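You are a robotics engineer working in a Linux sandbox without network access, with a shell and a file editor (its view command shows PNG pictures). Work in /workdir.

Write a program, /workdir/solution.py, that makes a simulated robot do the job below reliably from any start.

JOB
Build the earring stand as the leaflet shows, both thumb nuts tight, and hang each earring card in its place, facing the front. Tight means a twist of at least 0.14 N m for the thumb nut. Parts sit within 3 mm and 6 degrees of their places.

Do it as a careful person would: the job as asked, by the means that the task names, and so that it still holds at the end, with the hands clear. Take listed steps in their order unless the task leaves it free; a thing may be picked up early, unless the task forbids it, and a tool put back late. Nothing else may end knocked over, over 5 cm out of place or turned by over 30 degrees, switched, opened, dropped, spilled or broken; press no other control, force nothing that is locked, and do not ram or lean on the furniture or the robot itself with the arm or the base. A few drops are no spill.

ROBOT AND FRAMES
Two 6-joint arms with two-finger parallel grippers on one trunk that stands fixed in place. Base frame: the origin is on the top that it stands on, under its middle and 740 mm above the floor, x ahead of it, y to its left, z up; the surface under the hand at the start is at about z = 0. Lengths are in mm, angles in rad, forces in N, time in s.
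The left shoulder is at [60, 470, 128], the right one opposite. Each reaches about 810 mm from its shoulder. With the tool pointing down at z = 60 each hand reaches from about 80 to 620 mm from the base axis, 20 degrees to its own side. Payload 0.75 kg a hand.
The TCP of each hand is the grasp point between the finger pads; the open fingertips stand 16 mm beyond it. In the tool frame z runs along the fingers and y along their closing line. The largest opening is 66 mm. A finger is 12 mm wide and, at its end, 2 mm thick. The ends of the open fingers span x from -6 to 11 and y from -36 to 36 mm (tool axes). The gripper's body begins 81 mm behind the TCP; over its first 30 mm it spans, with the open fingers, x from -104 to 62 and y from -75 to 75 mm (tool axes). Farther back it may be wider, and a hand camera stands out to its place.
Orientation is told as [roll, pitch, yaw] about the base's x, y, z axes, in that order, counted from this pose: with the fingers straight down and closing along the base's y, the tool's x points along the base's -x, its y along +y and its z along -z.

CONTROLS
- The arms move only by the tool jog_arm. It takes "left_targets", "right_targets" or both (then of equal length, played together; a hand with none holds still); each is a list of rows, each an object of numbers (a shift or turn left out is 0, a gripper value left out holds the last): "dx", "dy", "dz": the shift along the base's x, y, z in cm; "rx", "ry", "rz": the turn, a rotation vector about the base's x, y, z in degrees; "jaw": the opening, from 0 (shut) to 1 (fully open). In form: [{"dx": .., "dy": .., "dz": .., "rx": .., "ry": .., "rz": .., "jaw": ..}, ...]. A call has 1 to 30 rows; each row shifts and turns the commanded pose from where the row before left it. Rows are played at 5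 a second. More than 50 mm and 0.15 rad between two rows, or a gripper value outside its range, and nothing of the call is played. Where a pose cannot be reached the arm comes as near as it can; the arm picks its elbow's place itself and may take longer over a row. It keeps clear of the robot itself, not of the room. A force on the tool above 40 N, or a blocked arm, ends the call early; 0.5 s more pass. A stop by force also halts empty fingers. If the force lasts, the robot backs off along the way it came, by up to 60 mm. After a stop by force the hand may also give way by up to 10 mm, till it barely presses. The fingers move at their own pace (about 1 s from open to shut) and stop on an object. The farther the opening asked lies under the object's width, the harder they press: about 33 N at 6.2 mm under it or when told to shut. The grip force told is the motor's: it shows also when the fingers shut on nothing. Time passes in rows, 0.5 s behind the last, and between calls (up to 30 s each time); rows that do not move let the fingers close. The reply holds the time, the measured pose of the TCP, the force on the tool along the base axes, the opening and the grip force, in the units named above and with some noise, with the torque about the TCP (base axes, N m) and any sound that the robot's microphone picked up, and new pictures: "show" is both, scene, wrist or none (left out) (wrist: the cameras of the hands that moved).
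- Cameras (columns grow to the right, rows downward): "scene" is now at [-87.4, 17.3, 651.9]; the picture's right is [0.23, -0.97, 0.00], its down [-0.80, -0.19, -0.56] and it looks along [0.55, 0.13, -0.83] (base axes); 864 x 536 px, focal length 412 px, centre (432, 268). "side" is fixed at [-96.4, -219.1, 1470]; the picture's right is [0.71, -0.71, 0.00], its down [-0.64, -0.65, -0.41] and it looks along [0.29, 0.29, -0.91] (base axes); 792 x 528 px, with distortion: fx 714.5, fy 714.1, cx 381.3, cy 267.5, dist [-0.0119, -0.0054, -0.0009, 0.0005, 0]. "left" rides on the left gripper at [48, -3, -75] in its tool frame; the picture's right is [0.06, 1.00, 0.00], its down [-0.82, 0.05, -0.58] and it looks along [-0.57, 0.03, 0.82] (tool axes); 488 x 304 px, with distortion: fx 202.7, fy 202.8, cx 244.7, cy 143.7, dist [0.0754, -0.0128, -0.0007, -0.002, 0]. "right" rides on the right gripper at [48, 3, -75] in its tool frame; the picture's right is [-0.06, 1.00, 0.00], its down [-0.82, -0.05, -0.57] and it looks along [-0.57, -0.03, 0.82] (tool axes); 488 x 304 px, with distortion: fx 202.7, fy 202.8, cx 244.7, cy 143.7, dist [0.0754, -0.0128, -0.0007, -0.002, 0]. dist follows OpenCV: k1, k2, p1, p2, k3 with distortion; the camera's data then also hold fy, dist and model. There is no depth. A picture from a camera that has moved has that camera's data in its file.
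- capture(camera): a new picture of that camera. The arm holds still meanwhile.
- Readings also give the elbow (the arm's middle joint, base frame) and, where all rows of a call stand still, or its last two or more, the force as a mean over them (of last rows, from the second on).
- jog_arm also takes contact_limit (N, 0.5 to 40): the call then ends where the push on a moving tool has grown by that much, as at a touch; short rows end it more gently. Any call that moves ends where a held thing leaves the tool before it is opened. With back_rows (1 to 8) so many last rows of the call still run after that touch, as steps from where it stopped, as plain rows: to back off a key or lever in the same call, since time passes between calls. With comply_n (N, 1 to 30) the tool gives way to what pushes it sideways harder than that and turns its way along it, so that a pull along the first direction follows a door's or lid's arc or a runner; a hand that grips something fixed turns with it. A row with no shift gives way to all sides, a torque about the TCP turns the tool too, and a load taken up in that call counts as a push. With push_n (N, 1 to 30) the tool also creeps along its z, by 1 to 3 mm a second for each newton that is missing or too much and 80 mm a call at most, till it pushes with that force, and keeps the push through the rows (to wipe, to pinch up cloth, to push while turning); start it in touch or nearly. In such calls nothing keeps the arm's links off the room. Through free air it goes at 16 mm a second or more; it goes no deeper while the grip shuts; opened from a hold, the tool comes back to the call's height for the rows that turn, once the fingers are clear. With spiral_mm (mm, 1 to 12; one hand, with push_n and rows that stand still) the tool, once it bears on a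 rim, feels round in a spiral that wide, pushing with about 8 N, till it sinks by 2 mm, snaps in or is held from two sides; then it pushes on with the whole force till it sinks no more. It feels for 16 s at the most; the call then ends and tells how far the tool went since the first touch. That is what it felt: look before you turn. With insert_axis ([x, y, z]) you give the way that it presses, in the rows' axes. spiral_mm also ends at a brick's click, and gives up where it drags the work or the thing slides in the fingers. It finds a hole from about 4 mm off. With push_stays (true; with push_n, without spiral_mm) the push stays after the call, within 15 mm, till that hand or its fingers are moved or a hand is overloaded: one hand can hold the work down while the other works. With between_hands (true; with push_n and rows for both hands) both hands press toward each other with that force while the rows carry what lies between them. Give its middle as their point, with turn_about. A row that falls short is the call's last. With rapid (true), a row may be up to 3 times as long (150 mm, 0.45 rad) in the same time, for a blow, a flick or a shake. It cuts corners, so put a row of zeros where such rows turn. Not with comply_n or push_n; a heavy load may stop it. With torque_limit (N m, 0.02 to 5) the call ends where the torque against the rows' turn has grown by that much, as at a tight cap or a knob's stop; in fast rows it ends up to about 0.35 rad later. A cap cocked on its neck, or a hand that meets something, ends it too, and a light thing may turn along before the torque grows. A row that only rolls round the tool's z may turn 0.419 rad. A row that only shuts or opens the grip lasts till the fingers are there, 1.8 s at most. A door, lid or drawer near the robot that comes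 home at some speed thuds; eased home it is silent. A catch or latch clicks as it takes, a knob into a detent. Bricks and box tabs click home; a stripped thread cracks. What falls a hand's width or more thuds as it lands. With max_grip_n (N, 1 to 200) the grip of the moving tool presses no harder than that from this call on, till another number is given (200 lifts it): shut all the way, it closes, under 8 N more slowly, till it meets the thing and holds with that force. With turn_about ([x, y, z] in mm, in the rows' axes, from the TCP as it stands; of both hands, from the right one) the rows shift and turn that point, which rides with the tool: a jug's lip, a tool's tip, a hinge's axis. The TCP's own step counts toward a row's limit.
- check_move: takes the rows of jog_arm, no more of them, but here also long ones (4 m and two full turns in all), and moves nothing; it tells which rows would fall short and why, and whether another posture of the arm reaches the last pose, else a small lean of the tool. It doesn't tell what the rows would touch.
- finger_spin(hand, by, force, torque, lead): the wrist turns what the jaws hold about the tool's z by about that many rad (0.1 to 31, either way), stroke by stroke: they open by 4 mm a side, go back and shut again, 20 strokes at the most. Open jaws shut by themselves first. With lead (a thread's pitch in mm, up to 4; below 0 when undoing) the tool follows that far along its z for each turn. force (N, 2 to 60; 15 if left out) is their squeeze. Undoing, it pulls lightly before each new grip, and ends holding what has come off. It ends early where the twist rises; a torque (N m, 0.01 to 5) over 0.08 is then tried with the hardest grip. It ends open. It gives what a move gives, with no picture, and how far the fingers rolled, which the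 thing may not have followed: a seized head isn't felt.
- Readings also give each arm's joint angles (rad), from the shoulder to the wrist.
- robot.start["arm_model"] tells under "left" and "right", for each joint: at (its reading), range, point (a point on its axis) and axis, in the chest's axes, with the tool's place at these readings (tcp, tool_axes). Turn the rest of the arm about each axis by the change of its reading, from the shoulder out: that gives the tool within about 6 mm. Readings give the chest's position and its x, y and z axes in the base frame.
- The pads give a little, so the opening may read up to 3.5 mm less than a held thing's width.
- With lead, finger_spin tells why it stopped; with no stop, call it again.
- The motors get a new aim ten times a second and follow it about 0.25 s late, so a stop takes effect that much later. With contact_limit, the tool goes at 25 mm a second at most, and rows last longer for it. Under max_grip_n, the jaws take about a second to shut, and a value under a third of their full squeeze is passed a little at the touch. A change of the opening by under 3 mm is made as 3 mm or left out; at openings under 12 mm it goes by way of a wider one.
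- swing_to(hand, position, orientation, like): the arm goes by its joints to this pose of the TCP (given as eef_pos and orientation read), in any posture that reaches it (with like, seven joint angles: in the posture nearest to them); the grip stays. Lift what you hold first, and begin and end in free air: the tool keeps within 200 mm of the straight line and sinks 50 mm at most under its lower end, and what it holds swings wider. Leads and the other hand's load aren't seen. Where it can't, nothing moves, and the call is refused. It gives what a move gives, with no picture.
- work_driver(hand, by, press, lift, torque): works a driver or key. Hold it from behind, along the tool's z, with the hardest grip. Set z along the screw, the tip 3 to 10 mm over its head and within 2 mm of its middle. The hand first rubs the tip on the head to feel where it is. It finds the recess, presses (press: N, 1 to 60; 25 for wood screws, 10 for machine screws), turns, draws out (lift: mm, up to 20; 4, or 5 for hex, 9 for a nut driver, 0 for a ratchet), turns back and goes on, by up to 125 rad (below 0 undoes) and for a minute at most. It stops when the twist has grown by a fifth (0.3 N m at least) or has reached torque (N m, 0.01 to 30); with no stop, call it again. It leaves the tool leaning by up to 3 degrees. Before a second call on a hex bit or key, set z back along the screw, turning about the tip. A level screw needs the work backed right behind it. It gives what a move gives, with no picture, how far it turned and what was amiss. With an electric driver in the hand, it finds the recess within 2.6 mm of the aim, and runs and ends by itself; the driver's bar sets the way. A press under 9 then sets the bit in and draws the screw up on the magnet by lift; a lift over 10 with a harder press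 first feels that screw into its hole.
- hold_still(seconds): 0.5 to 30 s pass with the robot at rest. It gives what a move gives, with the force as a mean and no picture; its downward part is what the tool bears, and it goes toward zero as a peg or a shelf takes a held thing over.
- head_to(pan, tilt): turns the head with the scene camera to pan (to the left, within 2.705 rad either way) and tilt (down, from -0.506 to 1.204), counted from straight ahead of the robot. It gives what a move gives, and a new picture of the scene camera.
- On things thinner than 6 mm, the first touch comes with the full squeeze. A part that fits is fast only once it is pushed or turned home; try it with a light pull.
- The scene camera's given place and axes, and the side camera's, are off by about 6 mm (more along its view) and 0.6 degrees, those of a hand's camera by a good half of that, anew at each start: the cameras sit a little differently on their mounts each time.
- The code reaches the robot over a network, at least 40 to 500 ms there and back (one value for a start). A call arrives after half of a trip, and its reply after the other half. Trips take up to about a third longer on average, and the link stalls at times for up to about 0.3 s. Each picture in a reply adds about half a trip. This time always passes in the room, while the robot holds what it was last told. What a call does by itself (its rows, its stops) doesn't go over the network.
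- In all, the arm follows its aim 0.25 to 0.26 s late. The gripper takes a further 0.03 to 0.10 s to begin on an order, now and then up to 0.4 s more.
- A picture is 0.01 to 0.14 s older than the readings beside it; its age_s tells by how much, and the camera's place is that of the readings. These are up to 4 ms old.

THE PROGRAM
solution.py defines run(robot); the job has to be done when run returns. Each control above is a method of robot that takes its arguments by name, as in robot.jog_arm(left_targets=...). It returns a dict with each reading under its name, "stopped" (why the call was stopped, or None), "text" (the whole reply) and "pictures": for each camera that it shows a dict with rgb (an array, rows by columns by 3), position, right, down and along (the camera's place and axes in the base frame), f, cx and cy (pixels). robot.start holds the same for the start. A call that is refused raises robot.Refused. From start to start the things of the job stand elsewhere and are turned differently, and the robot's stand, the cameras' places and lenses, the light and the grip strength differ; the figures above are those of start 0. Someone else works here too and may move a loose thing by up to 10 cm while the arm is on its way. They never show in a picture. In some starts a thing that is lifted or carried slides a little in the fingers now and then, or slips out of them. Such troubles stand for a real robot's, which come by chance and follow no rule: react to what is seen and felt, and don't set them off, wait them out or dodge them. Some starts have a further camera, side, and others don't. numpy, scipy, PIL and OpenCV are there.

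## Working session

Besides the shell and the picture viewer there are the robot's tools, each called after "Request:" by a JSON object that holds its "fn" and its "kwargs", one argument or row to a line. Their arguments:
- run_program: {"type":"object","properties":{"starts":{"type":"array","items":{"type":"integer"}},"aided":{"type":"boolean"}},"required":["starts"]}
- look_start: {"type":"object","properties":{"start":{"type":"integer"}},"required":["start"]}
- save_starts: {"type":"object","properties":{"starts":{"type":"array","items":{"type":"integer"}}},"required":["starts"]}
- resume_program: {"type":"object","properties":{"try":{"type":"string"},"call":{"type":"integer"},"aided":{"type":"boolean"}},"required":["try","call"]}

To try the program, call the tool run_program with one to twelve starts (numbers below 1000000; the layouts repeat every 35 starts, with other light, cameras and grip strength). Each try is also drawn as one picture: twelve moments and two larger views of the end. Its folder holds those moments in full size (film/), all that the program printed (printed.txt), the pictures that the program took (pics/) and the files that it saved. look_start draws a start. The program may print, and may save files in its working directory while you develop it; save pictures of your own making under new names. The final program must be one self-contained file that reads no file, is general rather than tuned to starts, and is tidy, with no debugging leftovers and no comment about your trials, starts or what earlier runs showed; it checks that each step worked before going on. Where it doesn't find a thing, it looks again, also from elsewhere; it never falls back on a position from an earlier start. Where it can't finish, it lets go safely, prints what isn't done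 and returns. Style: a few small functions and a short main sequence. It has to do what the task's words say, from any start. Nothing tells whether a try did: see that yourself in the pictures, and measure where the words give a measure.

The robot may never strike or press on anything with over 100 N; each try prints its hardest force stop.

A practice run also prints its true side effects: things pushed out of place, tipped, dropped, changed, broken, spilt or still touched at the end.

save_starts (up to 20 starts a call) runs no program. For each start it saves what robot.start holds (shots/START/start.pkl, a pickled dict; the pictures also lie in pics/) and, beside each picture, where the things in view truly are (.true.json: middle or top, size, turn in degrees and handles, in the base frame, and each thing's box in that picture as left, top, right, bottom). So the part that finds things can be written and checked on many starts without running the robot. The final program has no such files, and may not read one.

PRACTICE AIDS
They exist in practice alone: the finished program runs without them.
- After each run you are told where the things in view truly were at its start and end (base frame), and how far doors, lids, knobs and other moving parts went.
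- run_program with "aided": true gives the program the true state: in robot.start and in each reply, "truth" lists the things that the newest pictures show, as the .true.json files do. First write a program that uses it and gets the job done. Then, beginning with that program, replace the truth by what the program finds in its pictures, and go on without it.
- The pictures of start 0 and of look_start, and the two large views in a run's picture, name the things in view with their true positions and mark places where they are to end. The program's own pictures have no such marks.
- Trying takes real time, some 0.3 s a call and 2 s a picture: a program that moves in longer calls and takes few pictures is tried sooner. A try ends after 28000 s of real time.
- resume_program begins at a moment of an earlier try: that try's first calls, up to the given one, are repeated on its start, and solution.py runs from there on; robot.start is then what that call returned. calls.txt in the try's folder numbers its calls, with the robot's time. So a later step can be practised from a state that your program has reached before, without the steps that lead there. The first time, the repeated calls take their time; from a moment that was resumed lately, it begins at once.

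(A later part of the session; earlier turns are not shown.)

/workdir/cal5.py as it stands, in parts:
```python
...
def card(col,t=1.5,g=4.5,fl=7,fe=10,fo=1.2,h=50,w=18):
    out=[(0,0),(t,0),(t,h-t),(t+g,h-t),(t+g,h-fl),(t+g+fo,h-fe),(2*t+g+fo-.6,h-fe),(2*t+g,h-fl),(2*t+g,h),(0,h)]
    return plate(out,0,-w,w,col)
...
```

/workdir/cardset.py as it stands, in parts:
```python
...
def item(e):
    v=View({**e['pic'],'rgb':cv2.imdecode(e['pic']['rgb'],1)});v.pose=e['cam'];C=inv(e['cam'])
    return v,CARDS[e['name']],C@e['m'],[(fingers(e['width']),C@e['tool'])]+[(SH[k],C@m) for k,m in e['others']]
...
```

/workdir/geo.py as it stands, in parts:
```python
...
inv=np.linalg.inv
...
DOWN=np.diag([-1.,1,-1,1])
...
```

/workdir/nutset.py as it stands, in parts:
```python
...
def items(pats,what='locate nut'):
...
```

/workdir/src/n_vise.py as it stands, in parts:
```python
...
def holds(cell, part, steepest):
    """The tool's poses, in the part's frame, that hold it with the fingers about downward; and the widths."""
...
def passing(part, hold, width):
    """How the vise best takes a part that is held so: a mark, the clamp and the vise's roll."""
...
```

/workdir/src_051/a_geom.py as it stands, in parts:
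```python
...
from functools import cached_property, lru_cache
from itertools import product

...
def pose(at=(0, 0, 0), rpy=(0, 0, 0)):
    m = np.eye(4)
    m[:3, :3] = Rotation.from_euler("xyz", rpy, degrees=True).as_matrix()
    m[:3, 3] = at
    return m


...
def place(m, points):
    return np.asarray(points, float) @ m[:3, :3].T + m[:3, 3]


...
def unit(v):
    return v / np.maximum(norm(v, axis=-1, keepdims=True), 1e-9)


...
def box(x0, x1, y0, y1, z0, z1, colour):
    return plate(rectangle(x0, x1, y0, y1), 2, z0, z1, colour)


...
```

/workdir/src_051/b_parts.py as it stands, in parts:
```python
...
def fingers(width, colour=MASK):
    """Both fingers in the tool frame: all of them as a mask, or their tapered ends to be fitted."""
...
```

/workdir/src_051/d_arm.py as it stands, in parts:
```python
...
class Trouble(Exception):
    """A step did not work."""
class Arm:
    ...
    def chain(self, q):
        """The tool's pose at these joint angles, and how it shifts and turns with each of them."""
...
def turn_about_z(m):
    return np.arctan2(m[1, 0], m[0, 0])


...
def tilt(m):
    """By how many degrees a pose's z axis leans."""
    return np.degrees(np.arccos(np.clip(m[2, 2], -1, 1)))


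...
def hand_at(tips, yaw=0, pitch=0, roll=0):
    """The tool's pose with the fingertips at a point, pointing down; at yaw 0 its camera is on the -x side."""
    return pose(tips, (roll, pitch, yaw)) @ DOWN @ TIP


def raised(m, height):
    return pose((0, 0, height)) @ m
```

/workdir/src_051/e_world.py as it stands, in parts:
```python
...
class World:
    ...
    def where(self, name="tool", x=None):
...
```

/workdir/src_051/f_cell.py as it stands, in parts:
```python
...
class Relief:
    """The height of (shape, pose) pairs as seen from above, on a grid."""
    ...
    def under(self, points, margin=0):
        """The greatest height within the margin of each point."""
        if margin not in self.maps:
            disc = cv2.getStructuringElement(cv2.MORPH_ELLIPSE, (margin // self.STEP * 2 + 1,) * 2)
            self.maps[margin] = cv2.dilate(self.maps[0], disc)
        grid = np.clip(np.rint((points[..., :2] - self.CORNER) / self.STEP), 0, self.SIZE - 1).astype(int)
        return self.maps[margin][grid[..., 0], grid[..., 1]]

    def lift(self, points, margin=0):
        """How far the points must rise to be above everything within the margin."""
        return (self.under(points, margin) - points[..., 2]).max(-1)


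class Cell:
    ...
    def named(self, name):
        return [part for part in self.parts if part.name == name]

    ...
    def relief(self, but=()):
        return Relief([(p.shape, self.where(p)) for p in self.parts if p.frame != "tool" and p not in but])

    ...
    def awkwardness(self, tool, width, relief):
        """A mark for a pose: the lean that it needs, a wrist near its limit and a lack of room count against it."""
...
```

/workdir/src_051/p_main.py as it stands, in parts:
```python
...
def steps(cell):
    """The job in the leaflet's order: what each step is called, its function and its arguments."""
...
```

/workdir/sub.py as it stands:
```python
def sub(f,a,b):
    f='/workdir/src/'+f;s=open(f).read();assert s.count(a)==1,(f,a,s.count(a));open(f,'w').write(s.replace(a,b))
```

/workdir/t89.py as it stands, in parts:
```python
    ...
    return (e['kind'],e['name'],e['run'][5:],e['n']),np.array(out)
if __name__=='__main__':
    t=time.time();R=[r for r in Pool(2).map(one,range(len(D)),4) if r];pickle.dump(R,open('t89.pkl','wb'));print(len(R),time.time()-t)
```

```bash
cd /workdir && sed -n 1,20p src/a_geom.py && cat > src/o_reach.py <<'E'
# ---------------------------------------------------------------- getting at a fallen part
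# The hand can reach under the bars along its fingers. Where it lacks room all the same, it pushes the part into the
# open, or it takes cards and bars off the stand for a while.

FINGERS_UP, HOPELESS = pose((100, 0, 300)), 90
BODY = (box(-21, 21, -76, 76, -90, -81, MASK) + box(-104, 0, -26, 26, -90, -81, MASK)
        + box(21, 64, -18, 18, -70, -60, MASK) + box(-45, 45, -50, 50, -120, -110, MASK))
SHIFTS = [pose(rpy=(0, 0, turn))[:3, 0] * length for turn in range(0, 360, 30) for length in (25, 50)]


@lru_cache(16)
def bare_hand(width):
    """Points on the hand, and its relief as seen from in front of the fingertips."""
    return (fingers(width) + BODY).points, Relief([(fingers(width) + BODY, FINGERS_UP)])


def built(cell):
    return [part for part in cell.parts if part.frame == "stand" and part.name != "base"]


class Room:
    """The room that the hand has round a stray part, after some moves of other parts."""

    def __init__(self, cell, part, moves=()):
        places = {other: cell.where(other) for other in built(cell)}
        self.cell, self.at, self.points = cell, cell.where(part), part.shape.points
        self.ground = cell.relief([part, *places])
        self.walls = cell.relief([part, *[other for other in places if other.seat is not None]])
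        places.update({other: cell.world.where(home) @ seat for other, home, seat in moves})
        self.others = np.concatenate([np.zeros((0, 3)), *[place(m, p.shape.points[::2]) for p, m in places.items()]])

    def mark(self, tool, width):
        """A mark for a pose to which the hand comes along its fingers; the lower, the better."""
        others, (hand, relief) = place(FINGERS_UP @ inv(tool), self.others), bare_hand(width)
        touches = [(relief.under(others, margin) > np.maximum(others[:, 2], 0)).any() for margin in (2, 6)]
        mark = 5 * max(self.walls.lift(place(tool, hand)) + 1, 0) + np.dot(touches, (HOPELESS, 12))
        if mark < HOPELESS:
            mark += self.cell.awkwardness(tool, width, self.ground) + tilt(tool @ DOWN) / 2
        return mark if mark < HOPELESS else np.inf

    def best_pick(self, ways, shift=(0, 0, 0)):
        """The best of these ways to hold the part if it lay elsewhere by a shift: a mark, the hold and the width."""
        def mark(toll, hold, width):
            tool, load = pose(shift) @ self.at @ hold, place(inv(hold), self.points)
            others = place(inv(tool), self.others)
            overhung = ((others > (*load.min(0)[:2], -200)) & (others < load.max(0))).all(1).any()
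            return toll + self.mark(tool, width + 12) + 30 * overhung

        return min(((mark(*way), *way[1:]) for way in ways), key=lambda way: way[0], default=(np.inf, None, None))

    def best_push(self, shift):
        """The best way to push the part by a shift with shut fingers on the ground: a mark, the start and the end."""
        points, way = place(self.at, self.points), unit(shift)
        middle, level = points.mean(0), points[:, 2].min()
        behind = middle + way * ((points - middle) @ way)[abs(np.cross(points - middle, way)[:, 2]) < 6].min()
        pushes = [(np.inf, None, None)]
        if self.ground.under(behind - 8 * way) > level - 4:
            for turn in product(range(0, 360, 30), range(-36, 37, 12), range(-24, 25, 12)):
                tool = hand_at(behind, *turn)
                tool = raised(tool, level + 3 - place(tool, fingers(0).points)[:, 2].min())
                ends = pose(-8 * way) @ tool, pose(shift) @ tool
                pushes.append((max(self.mark(end, 0) for end in ends), *ends))
        return min(pushes, key=lambda push: push[0])


def takedowns(cell):
    """The ways to take the stand partly down, as moves: bars go to the rack, their cards to a bar that stays."""
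    bars = [bar for bar in cell.named("sign") + cell.named("rail")[::-1] if bar.frame == "stand"]
    cards = [card for card in built(cell) if card.name in CARDS]
    for off in chain(*[combinations(bars, count) for count in range(len(bars) + 1)]):
        loose = [card for card in cards if any(abs(card.at[1, 3] - bar.at[1, 3]) < 10 for bar in off)]
        spare = [pose(bar.at[:3, 3] + (x, 0, bar.shape.points[:, 2].max()))
                 for bar in bars[:1] + bars[:0:-1] if bar not in off for x in (-20.5, 20.5, -61.5, 61.5)]
        spare = [m for m in spare if all(norm(card.at[:2, 3] - m[:2, 3]) > 37 for card in cards if card not in loose)]
        under_sign = bars[1:2] and bars[0].name == "sign" and bars[0] not in off and bars[1] in off
        if len(loose) <= len(spare) and not under_sign:
            yield [(card, "stand", m) for card, m in zip(loose, spare)] + [(bar, "rack", bar.slot) for bar in off]


def best_plan(cell, part):
    """How best to get hold of a stray part: the moves that make room, a push or None, and the hold with its width."""
    ways = [(norm(place(TIP @ inv(hold), part.shape.points.mean(0))[:2]) / 5 + passing(part, hold, width)[0],
             hold, width) for hold, width in holds(cell, part, 50)]
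    best = np.inf, None
    for moves in sorted(takedowns(cell), key=len):
        if 15 * len(moves) + 25 > best[0]:
            break
        room, toll = Room(cell, part, moves), 15 * len(moves)
        mark, *pick = room.best_pick(ways)
        best = min(best, (toll + mark, moves, None, pick), key=lambda plan: plan[0])
        points = place(room.at, room.points)
        shifts = [shift for shift in SHIFTS if toll + 55 < best[0]
                  and room.walls.lift(np.r_[points + shift / 2, points + shift]) < 3]
        for mark, shift in sorted(((room.best_pick(ways, s)[0], s) for s in shifts), key=lambda item: item[0])[:12]:
            if toll + 35 + mark < best[0]:
                effort, *push = room.best_push(shift)
                best = min(best, (toll + 15 + mark + effort, moves, push, None), key=lambda plan: plan[0])
    if best[1] is None:
        raise Trouble(f"the {part.name} lies where it cannot be gripped")
    return best[1:]
E
python3 - <<'E'
from sub import sub
sub('a_geom.py','from itertools import product','from itertools import chain, combinations, product')
E
cat > t91.py <<'E'
"offline: coverage of inside-stand landings"
from dev import *
import collections
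def load(d,k):
    n,c=pickle.load(open('%s/cp_%d.pkl'%(d,k),'rb'))
    for b,x in zip(c.named('rail')+c.named('sign'),(114,88,62,36)): b.slot=pose((x,-8,22),(0,0,90))
    return c
import __main__
for n in ('Cell','Arm','World','Part','Shape'): setattr(__main__,n,globals()[n])
def landing(c,card,rng):
    S=c.world.where('stand')
    while 1:
        x,y,yaw=card.seat[0,3]+rng.normal()*12,card.seat[1,3]-18+rng.uniform(-28,28),rng.choice([0,180])+rng.normal()*30
        m=pose((x,y,0),(0,0,yaw))@pose(rpy=(rng.choice([85,-100]),0,0))@pose(-card.shape.middle)
        p=place(m,card.shape.points)
        if abs(p[:,0]).max()<81.5: return S@raised(m,16-p[:,2].min()),(round(x),round(y),round(yaw))
if __name__=='__main__':
    rng=np.random.default_rng(int(sys.argv[1]));D=[d for d in sorted(glob.glob('runs/04[68]_*')+glob.glob('runs/050_*')) if os.path.exists(d+'/cp_22.pkl')];N=collections.Counter()
    for i in range(int(sys.argv[2])):
        d,k=rng.choice(D),rng.choice([9,10,11,9,10,11,15,16,17,15,16,17,20,21,22]);c=load(d,k);part=steps(c)[k][2]
        m,at=landing(c,part,rng);c.world.put('stray',m,2,2);part.frame,part.at='stray',np.eye(4);t=time.time();S=inv(c.world.where('stand'))
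        try:
            moves,push,pick=best_plan(c,part);r=''.join('c' if p.name in CARDS else 'LMTS'[int(np.argmin([abs(p.at[1,3]-y) for y,_ in NOTCHES]))] for p,_,_ in moves)
            r+=' push %s'%(S[:3,:3]@(push[1]-push[0])[:3,3]).round()[:2].astype(int) if push else ' pick %d'%pick[1];N[len(moves),bool(push)]+=1
        except Trouble: r='NONE';N[r]+=1
        print(d[5:].replace('_start',':'),k,'yaw%.0f'%np.degrees(turn_about_z(c.world.where('stand'))),at,r,'%.0fs'%(time.time()-t),flush=True)
    print(N)
E
export OMP_NUM_THREADS=1 OPENBLAS_NUM_THREADS=1; (timeout 550 python3 t91.py 0 20 > /tmp/a0.txt 2>&1 & timeout 550 python3 t91.py 1 20 > /tmp/a1.txt 2>&1; wait); cat /tmp/a0.txt /tmp/a1.txt
```

```text
"""Builds the earring stand as the leaflet shows and hangs its cards.

The left hand does the work. Models of the parts are fitted to the edges in its camera's pictures, which also shows
the errors of the arm's readings. Each step is checked by sight or feel and done again if need be. A part that has
been moved or has fallen is sought, picked up and set upright with the help of the right hand.
The job's sequence is at the end of the file.
"""
from contextlib import suppress
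from functools import cached_property, lru_cache
from itertools import product

import cv2
import numpy as np
from numpy.linalg import inv, norm
from scipy.spatial import KDTree
from scipy.spatial.transform import Rotation


# ---------------------------------------------------------------- poses (4x4, mm)

050:4 15 yaw-92 (-54, -30, -16) L push [ 31 -49] 13s
048:92 21 yaw-96 (16, -29, 142)  push [ 30 -14] 10s
046:67 20 yaw-100 (-52, -22, 143) L push [ 37 -44] 5s
050:4 11 yaw-92 (45, 36, 31) ccST pick 36 10s
048:82 9 yaw-82 (-36, 44, 207) ML pick 36 9s
050:13 11 yaw105 (43, 61, 7)  pick 36 1s
050:4 16 yaw-92 (-3, -24, 186) L pick 36 1s
048:81 10 yaw168 (-8, 56, 45) cST pick 50 16s
048:92 17 yaw-96 (48, -19, 234) L pick 50 5s
048:81 20 yaw169 (-48, -57, 200)  pick 36 1s
048:92 11 yaw-96 (44, 29, 232) ccSTM pick 36 9s
048:91 17 yaw-170 (53, -4, -19) NONE 16s
046:60 15 yaw-74 (-36, 20, 171) ML push [ 56 -16] 20s
046:62 20 yaw-2 (-50, -24, -42) L push [ 30 -49] 5s
050:78 20 yaw-9 (-40, -55, 26)  pick 36 1s
046:63 21 yaw91 (-9, -29, 12)  pick 36 1s
050:80 16 yaw-170 (1, 10, 21) L pick 36 5s
046:67 9 yaw-100 (-35, 10, 215) ML push [ 11 -57] 15s
050:41 22 yaw6 (43, -63, 188)  push [ 13 -30] 7s
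050:41 17 yaw6 (40, -1, 11) L push [-53 -23] 8s
Counter({(1, True): 4, (0, False): 4, (1, False): 3, (0, True): 2, (2, True): 2, (4, False): 1, (2, False): 1, (3, False): 1, (5, False): 1, 'NONE': 1})
048:85 16 yaw-92 (10, -24, 207) L pick 36 5s
050:41 15 yaw6 (-58, -9, 189) L push [ 23 -53] 12s
050:41 17 yaw6 (49, 10, 39) NONE 5s
046:61 22 yaw-86 (19, -29, -13)  pick 36 3s
050:10 11 yaw-166 (55, 12, -11) NONE 21s
048:81 15 yaw168 (-44, -30, 131) L pick 50 12s
048:81 9 yaw168 (-51, 54, -2) STM push [-7 32] 32s
046:7 20 yaw-88 (-53, -41, 165) L pick 50 10s
048:87 20 yaw-92 (-41, -26, 202) L push [  2 -58] 8s
048:81 11 yaw168 (63, 54, 179) ccSTM pick 50 15s
046:68 16 yaw-99 (-4, -32, 151) L pick 36 5s
048:83 20 yaw105 (-50, -58, 203)  pick 36 1s
050:92 22 yaw-96 (34, -20, 23) NONE 8s
050:1 17 yaw-87 (32, 15, 20) L push [-58   3] 8s
048:84 11 yaw-176 (52, 24, 26) ccST pick 36 10s
048:88 11 yaw-90 (51, 21, 112) NONE 9s
048:81 15 yaw168 (-52, 9, 160) ML push [  7 -32] 17s
050:78 21 yaw-10 (-2, -25, 11)  pick 36 1s
050:41 11 yaw6 (34, 20, -21) L pick 36 5s
050:78 9 yaw-10 (-54, 45, 180) STML push [20 54] 26s
Counter({(1, False): 5, 'NONE': 4, (1, True): 3, (0, False): 3, (3, True): 1, (5, False): 1, (4, False): 1, (2, True): 1, (4, True): 1})
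```

```bash
cd /workdir; wc -l src/*.py
```

```text
   132 src/a_geom.py
   102 src/b_parts.py
   185 src/c_view.py
    71 src/c_wsearch.py
   194 src/d_arm.py
    78 src/e_world.py
   241 src/f_cell.py
   103 src/g_survey.py
    45 src/h_sides.py
   124 src/i_nuts.py
   108 src/j_bars.py
    79 src/k_tray.py
   118 src/l_cards.py
   212 src/m_search.py
   203 src/n_vise.py
   100 src/o_reach.py
   168 src/p_main.py
  2263 total
```

```bash
cd /workdir; cat src/n_vise.py src/o_reach.py
```

```text
# ---------------------------------------------------------------- standing a fallen part up again
# The left hand picks it up as it lies. The right hand, held level like a vise, takes it over and rolls it upright.

LEVEL = hand_at((0, 0, 0), 0, -90)
VISE = pose((220, 45, 245), (0, 0, 73)) @ LEVEL
WRIST = Shape((PALM + box(-30, 30, -40, 40, -81, -32, MASK) + box(-60, 60, -75, 75, -260, -90, MASK)).faces)
HOLDS = {  # where a part can be picked up: a point, the axis along which the fingers shut, and the width there
    "rail": [((x, 0, 10), axis, width) for x in range(-75, 76, 15) for axis, width in ((2, 20), (1, 3))],
    "sign": [((x, 0, 23), axis, width) for x in range(-75, 76, 15) for axis, width in ((2, 46), (1, 3))],
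    "side": [((0, 44, -7.5), 1, 40), ((0, 77, 132), 1, 21),
             *[((0, y, z), 0, 6) for y, z in ((55, 95), (20, 65), (-20, 35), (35, 15))]],
    **dict.fromkeys(CARDS, [((0, -1.5, -3), 0, 36), ((0, -3.15, -23), 0, 36), ((0, -3.15, -38), 0, 36),
                            *[((x, -3.15, -23.4), 2, 50) for x in (0, -10, 10)], ((0, 0, -1), 1, 7.9),
                            ((0, -3.15, -44), 1, 1.6)])}
CLAMPS = {  # where the vise can take it
    "rail": [pose((-84, 0, 12)) @ LEVEL, HALF_TURN @ pose((-84, 0, 12)) @ LEVEL],
    "sign": [pose((-84, 0, 23)) @ LEVEL, HALF_TURN @ pose((-84, 0, 23)) @ LEVEL],
    "side": [pose((0, 72, 45), (0, 0, -90)) @ LEVEL],
    **dict.fromkeys(CARDS, [pose((0, -3.15, z), (0, 0, yaw)) @ pose((-8, 0, 0)) @ LEVEL
                            for z in (-42, -24) for yaw in (0, 180)])}


def holds(cell, part, steepest):
    """The tool's poses, in the part's frame, that hold it with the fingers about downward; and the widths."""
    for point, axis, width in HOLDS[part.name]:
        closing = [pose(rpy=(0, 0, -90)), np.eye(4), pose(rpy=(90, 0, 0))][axis]
        for turn, yaw in product(range(0, 360, 15), (0, 180)):
            hold = pose(point) @ closing @ pose(rpy=(0, turn, 0)) @ hand_at((0, 0, 0), yaw)
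            x, y, z = place(TIP @ inv(hold), part.shape.points).T
            at_palm = (z < -70) & (abs(x) < 110)
            at_finger = (z < 0) & (abs(x) < 5 - 0.3 * z) & (abs(abs(y) - width / 2 - 16.5) < 15)
            if tilt(cell.where(part) @ hold @ DOWN) < steepest and not (at_palm | at_finger).any():
                yield hold, width


def picking_mark(cell, part, hold, width, relief):
    tool, lever = cell.where(part) @ hold, place(TIP @ inv(hold), part.shape.points.mean(0))
    blocked = max(relief.lift(place(tool, hand_points(width + 12))) + 1, 0)
    return cell.awkwardness(tool, width + 12, relief) + 5 * blocked + tilt(tool @ DOWN) / 2 + norm(lever[:2]) / 5


def passing(part, hold, width):
    """How the vise best takes a part that is held so: a mark, the clamp and the vise's roll."""
    left, rolls, ways = KDTree(place(hold, hand_points(width + 12))), range(-170, 171, 5), []
    for k, clamp in enumerate(CLAMPS[part.name]):
        gap = left.query(place(clamp, hand_points(24)[::2]), distance_upper_bound=11)[0].min()
        leans = [tilt(VISE @ pose(rpy=(0, 0, roll)) @ inv(clamp) @ hold @ DOWN) for roll in rolls]
        ways.append((5 * max(11 - gap, 0) + min(leans) / 2 + k / 10, clamp, rolls[np.argmin(leans)]))
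    return min(ways, key=lambda way: way[0])


def pick_up(cell, part, hold, width):
    """Takes a stray part with the fingertips down on whatever it lies on; a card's edges are held gently."""
    def at(back):
        return cell.where(part) @ hold @ pose((0, 0, -back))

    cell.travel(at(35), jaw=width + 12)
    cell.track("stray")
    cell.settle(at(14), 1.2)
    cell.go(at(-4), speed=5, pressing=True)
    cell.seize(part, width - 0.7, 2, 8 if part.name in CARDS and width > 20 else 200)
    part.askew, hanging = True, norm(place(TIP @ part.at, part.shape.points)[:, ::2], axis=1).max()
    cell.go(raised(cell.world.where(), 15), speed=6)
    park_vise(cell)
    cell.go(raised(cell.world.where(), min(hanging, 260 - cell.world.where()[2, 3])), speed=10)


def note_vise(cell):
    vise, right = cell.named("vise")[0], cell.right
    vise.shape, vise.at = fingers(right.width, RUBBER) + WRIST, inv(VISE) @ right.chain(right.q)[0]
    return vise


def bring_vise(cell, roll):
    right, sense = cell.right, np.copysign(1, roll)
    right.grip(24)
    right.swing(VISE @ pose(rpy=(0, 0, 90 * sense)), np.array([1.2, 0, 2.2, 0, -0.6, 1.6 * sense]))
    right.send(right.roll(np.radians(roll), 8))
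    return note_vise(cell)


def vise_is_out(cell):
    return cell.right.q[4] < 0


def park_vise(cell):
    right = cell.right
    if vise_is_out(cell):
        right.grip(40)
        right.follow(right.paced([right.posture(right.chain(right.q)[0] @ pose((0, 0, -45)), right.q)], 15))
        right.swing(pose(PARKED) @ DOWN, None)
        note_vise(cell)


def spot_vise(cell, vise):
    """Finds the right hand's fingers roughly; they may be some centimetres to the side of where they are read."""
    cell.look()
    view, others = cell.picture(), cell.bodies([part for part in cell.parts if part is not vise])
    fits = [Fit(view, vise.shape, inv(view.pose) @ VISE @ pose(shift) @ vise.at, spread(6, 3), others)
            for shift in product((-12, 0, 12), range(-40, 41, 8), (-8, 8))]
    cell.world.put("vise", view.pose @ max(fits, key=lambda fit: fit.share).pose @ inv(vise.at), 9, 3)


def find_vise(cell, roll):
    """Sees where the right hand's fingers truly are when it is held out."""
    cell.travel(pose(MIDAIR) @ DOWN)
    vise, point = bring_vise(cell, roll), VISE[:3, 3]
    cell.world.put("vise", VISE, 0, 0)
    for k, azimuths in enumerate(((-30, -45, -60), (-160, -145, -130), (-20, -35, -50))):
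        views = [looking_at(point, 180, azimuth, up, 20) for azimuth in azimuths for up in (35, 45)]
        cell.travel(cell.easiest(views, 66, [0, 2, 1, 3, 2, 4]), jaw=None if cell.held() else 66)
        if k == 0:
            spot_vise(cell, vise)
        cell.track("vise")
        point = cell.world.where("vise")[:3, 3]
    cell.travel(pose(MIDAIR) @ DOWN)
    park_vise(cell)


def pass_to_vise(cell, part):
    """Puts the held part into the vise, which rolls it upright."""
    cell.look()
    cell.locate_held(part, 0.4, 98)
    width, right = cell.arm.width, cell.right
    _, clamp, roll = passing(part, inv(part.at), width)

    def at(out, vise):
        return cell.carrying(part, cell.world.where("vise") @ vise @ pose((0, 0, out)) @ inv(clamp))

    cell.travel(at(70, pose(rpy=(0, 0, roll))))
    cell.look()
    cell.locate_held(part)
    vise = bring_vise(cell, roll)
    cell.settle(at(25, vise.at), 2)
    cell.settle(at(0, vise.at), 1.5)
    right.grip(0)
    if not 0.5 < right.width < 9:
        right.grip(24)
        cell.go(at(70, vise.at))
        raise Trouble(f"the right hand does not get hold of the {part.name}")
    cell.release(part, width + 12, "stray", np.eye(4))
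    cell.world.put("stray", cell.world.where("vise") @ inv(clamp), 3, 4)
    cell.go(cell.world.where() @ pose((0, 0, -40)))
    cell.travel(pose((330, 300, 330)) @ DOWN, jaw=66)
    right.send(right.roll(0, 5))
    cell.world.put("stray", cell.where(note_vise(cell)) @ inv(clamp), 3, 4)
    if look_closely(cell, part, []) < 0.6:
        raise Trouble(f"the {part.name} is not in the right hand")


def lift_stray(cell, part):
    """Picks up a stray part by the hold that has most room, also for the vise."""
    relief = cell.relief([part])
    ways = [(picking_mark(cell, part, hold, width, relief), hold, width) for hold, width in holds(cell, part, 50)]
    ways = [(mark + passing(part, *way)[0], *way) for mark, *way in sorted(ways, key=lambda way: way[0])[:25]]
    mark, hold, width = min(ways, key=lambda way: way[0], default=(1000, None, None))
    if mark > 90:
        raise Trouble(f"the {part.name} lies where it cannot be gripped")
    if cell.right.width > 10:
        find_vise(cell, passing(part, hold, width)[2])
    pick_up(cell, part, hold, width)


def set_down(cell, part, pitches=(0,)):
    """Puts the held part on a free spot of the table, as upright as these pitches of the hand allow."""
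    relief, spots = cell.relief(), np.array(list(product(range(180, 400, 10), range(-20, 400, 10), [0])), float)
    spot = spots[sum(relief.under(spots, margin) > 0 for margin in range(10, 140, 10)).argmin()]
    hand = min((hand_at((0, 0, 0), 0, pitch) for pitch in pitches), key=lambda hand: tilt(hand @ part.at))
    hand = raised(hand, -place(hand @ part.at, part.shape.points)[:, 2].min())
    target = cell.easiest([pose(spot, (0, 0, yaw)) @ hand for yaw in range(0, 360, 20)], 40)
    cell.travel(raised(target, 15))
    cell.settle(raised(target, 8), 1.5)
    cell.go(raised(target, -1.5), speed=4, pressing=True)
    cell.release(part, cell.arm.width + 16, "table", target @ part.at)
    cell.go(raised(cell.world.where(), 30))


def lift_nut(cell, nut):
    """Picks up a tilted nut with the hand leaning so that it can be put down more upright."""
    relief, ways = cell.relief([nut]), []
    for yaw, pitch in product(range(0, 360, 10), range(-45, 46, 15)):
        hold = inv(cell.where(nut)) @ hand_at(place(cell.where(nut), (0, 0, 8.5)) + (0, 0, 1), yaw, pitch)
        if abs(hold[2, 1]) < 0.12:
            ways.append((picking_mark(cell, nut, hold, 22, relief) + 2 * tilt(hold @ DOWN), hold))
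    pick_up(cell, nut, min(ways, key=lambda way: way[0])[1], 21.2)


def bring_upright(cell, part):
    """Sees to it that a part stands upright where it is thought to be, or is held from above."""
    if part.sought_at is not None:
        part.shape = WHOLE_NUT if part.name == "nut" else part.shape
        search(cell, part)
    for _ in range(8):
        if part.frame == "stray" and tilt(cell.where(part)) > 12:
            (lift_nut if part.name == "nut" else lift_stray)(cell, part)
        elif part.frame != "tool" or not part.askew:
            return
        elif part.name == "nut":
            set_down(cell, part, range(-38, 39))
            look_closely(cell, part, [])
        else:
            pass_to_vise(cell, part)
    raise Trouble(f"the {part.name} does not come upright")
# ---------------------------------------------------------------- getting at a fallen part
# The hand can reach under the bars along its fingers. Where it lacks room all the same, it pushes the part into the
# open, or it takes cards and bars off the stand for a while.

FINGERS_UP, HOPELESS = pose((100, 0, 300)), 90
BODY = (box(-21, 21, -76, 76, -90, -81, MASK) + box(-104, 0, -26, 26, -90, -81, MASK)
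        + box(21, 64, -18, 18, -70, -60, MASK) + box(-45, 45, -50, 50, -120, -110, MASK))
SHIFTS = [pose(rpy=(0, 0, turn))[:3, 0] * length for turn in range(0, 360, 30) for length in (25, 50)]


@lru_cache(16)
def bare_hand(width):
    """Points on the hand, and its relief as seen from in front of the fingertips."""
    return (fingers(width) + BODY).points, Relief([(fingers(width) + BODY, FINGERS_UP)])


def built(cell):
    return [part for part in cell.parts if part.frame == "stand" and part.name != "base"]


class Room:
    """The room that the hand has round a stray part, after some moves of other parts."""

    def __init__(self, cell, part, moves=()):
        places = {other: cell.where(other) for other in built(cell)}
        self.cell, self.at, self.points = cell, cell.where(part), part.shape.points
        self.ground = cell.relief([part, *places])
        self.walls = cell.relief([part, *[other for other in places if other.seat is not None]])
        places.update({other: cell.world.where(home) @ seat for other, home, seat in moves})
        self.others = np.concatenate([np.zeros((0, 3)), *[place(m, p.shape.points[::2]) for p, m in places.items()]])

    def mark(self, tool, width):
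        """A mark for a pose to which the hand comes along its fingers; the lower, the better."""
        others, (hand, relief) = place(FINGERS_UP @ inv(tool), self.others), bare_hand(width)
        touches = [(relief.under(others, margin) > np.maximum(others[:, 2], 0)).any() for margin in (2, 6)]
        mark = 5 * max(self.walls.lift(place(tool, hand)) + 1, 0) + np.dot(touches, (HOPELESS, 12))
        if mark < HOPELESS:
            mark += self.cell.awkwardness(tool, width, self.ground) + tilt(tool @ DOWN) / 2
        return mark if mark < HOPELESS else np.inf

    def best_pick(self, ways, shift=(0, 0, 0)):
        """The best of these ways to hold the part if it lay elsewhere by a shift: a mark, the hold and the width."""
        def mark(toll, hold, width):
            tool, load = pose(shift) @ self.at @ hold, place(inv(hold), self.points)
            others = place(inv(tool), self.others)
            overhung = ((others > (*load.min(0)[:2], -200)) & (others < load.max(0))).all(1).any()
            return toll + self.mark(tool, width + 12) + 30 * overhung

        return min(((mark(*way), *way[1:]) for way in ways), key=lambda way: way[0], default=(np.inf, None, None))

    def best_push(self, shift):
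        """The best way to push the part by a shift with shut fingers on the ground: a mark, the start and the end."""
        points, way = place(self.at, self.points), unit(shift)
        middle, level = points.mean(0), points[:, 2].min()
        behind = middle + way * ((points - middle) @ way)[abs(np.cross(points - middle, way)[:, 2]) < 6].min()
        pushes = [(np.inf, None, None)]
        if self.ground.under(behind - 8 * way) > level - 4:
            for turn in product(range(0, 360, 30), range(-36, 37, 12), range(-24, 25, 12)):
                tool = hand_at(behind, *turn)
                tool = raised(tool, level + 3 - place(tool, fingers(0).points)[:, 2].min())
                ends = pose(-8 * way) @ tool, pose(shift) @ tool
                pushes.append((max(self.mark(end, 0) for end in ends), *ends))
        return min(pushes, key=lambda push: push[0])


def takedowns(cell):
    """The ways to take the stand partly down, as moves: bars go to the rack, their cards to a bar that stays."""
    bars = [bar for bar in cell.named("sign") + cell.named("rail")[::-1] if bar.frame == "stand"]
    cards = [card for card in built(cell) if card.name in CARDS]
    for off in chain(*[combinations(bars, count) for count in range(len(bars) + 1)]):
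        loose = [card for card in cards if any(abs(card.at[1, 3] - bar.at[1, 3]) < 10 for bar in off)]
        spare = [pose(bar.at[:3, 3] + (x, 0, bar.shape.points[:, 2].max()))
                 for bar in bars[:1] + bars[:0:-1] if bar not in off for x in (-20.5, 20.5, -61.5, 61.5)]
        spare = [m for m in spare if all(norm(card.at[:2, 3] - m[:2, 3]) > 37 for card in cards if card not in loose)]
        under_sign = bars[1:2] and bars[0].name == "sign" and bars[0] not in off and bars[1] in off
        if len(loose) <= len(spare) and not under_sign:
            yield [(card, "stand", m) for card, m in zip(loose, spare)] + [(bar, "rack", bar.slot) for bar in off]


def best_plan(cell, part):
    """How best to get hold of a stray part: the moves that make room, a push or None, and the hold with its width."""
    ways = [(norm(place(TIP @ inv(hold), part.shape.points.mean(0))[:2]) / 5 + passing(part, hold, width)[0],
             hold, width) for hold, width in holds(cell, part, 50)]
    best = np.inf, None
    for moves in sorted(takedowns(cell), key=len):
        if 15 * len(moves) + 25 > best[0]:
            break
        room, toll = Room(cell, part, moves), 15 * len(moves)
        mark, *pick = room.best_pick(ways)
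        best = min(best, (toll + mark, moves, None, pick), key=lambda plan: plan[0])
        points = place(room.at, room.points)
        shifts = [shift for shift in SHIFTS if toll + 55 < best[0]
                  and room.walls.lift(np.r_[points + shift / 2, points + shift]) < 3]
        for mark, shift in sorted(((room.best_pick(ways, s)[0], s) for s in shifts), key=lambda item: item[0])[:12]:
            if toll + 35 + mark < best[0]:
                effort, *push = room.best_push(shift)
                best = min(best, (toll + 15 + mark + effort, moves, push, None), key=lambda plan: plan[0])
    if best[1] is None:
        raise Trouble(f"the {part.name} lies where it cannot be gripped")
    return best[1:]
```

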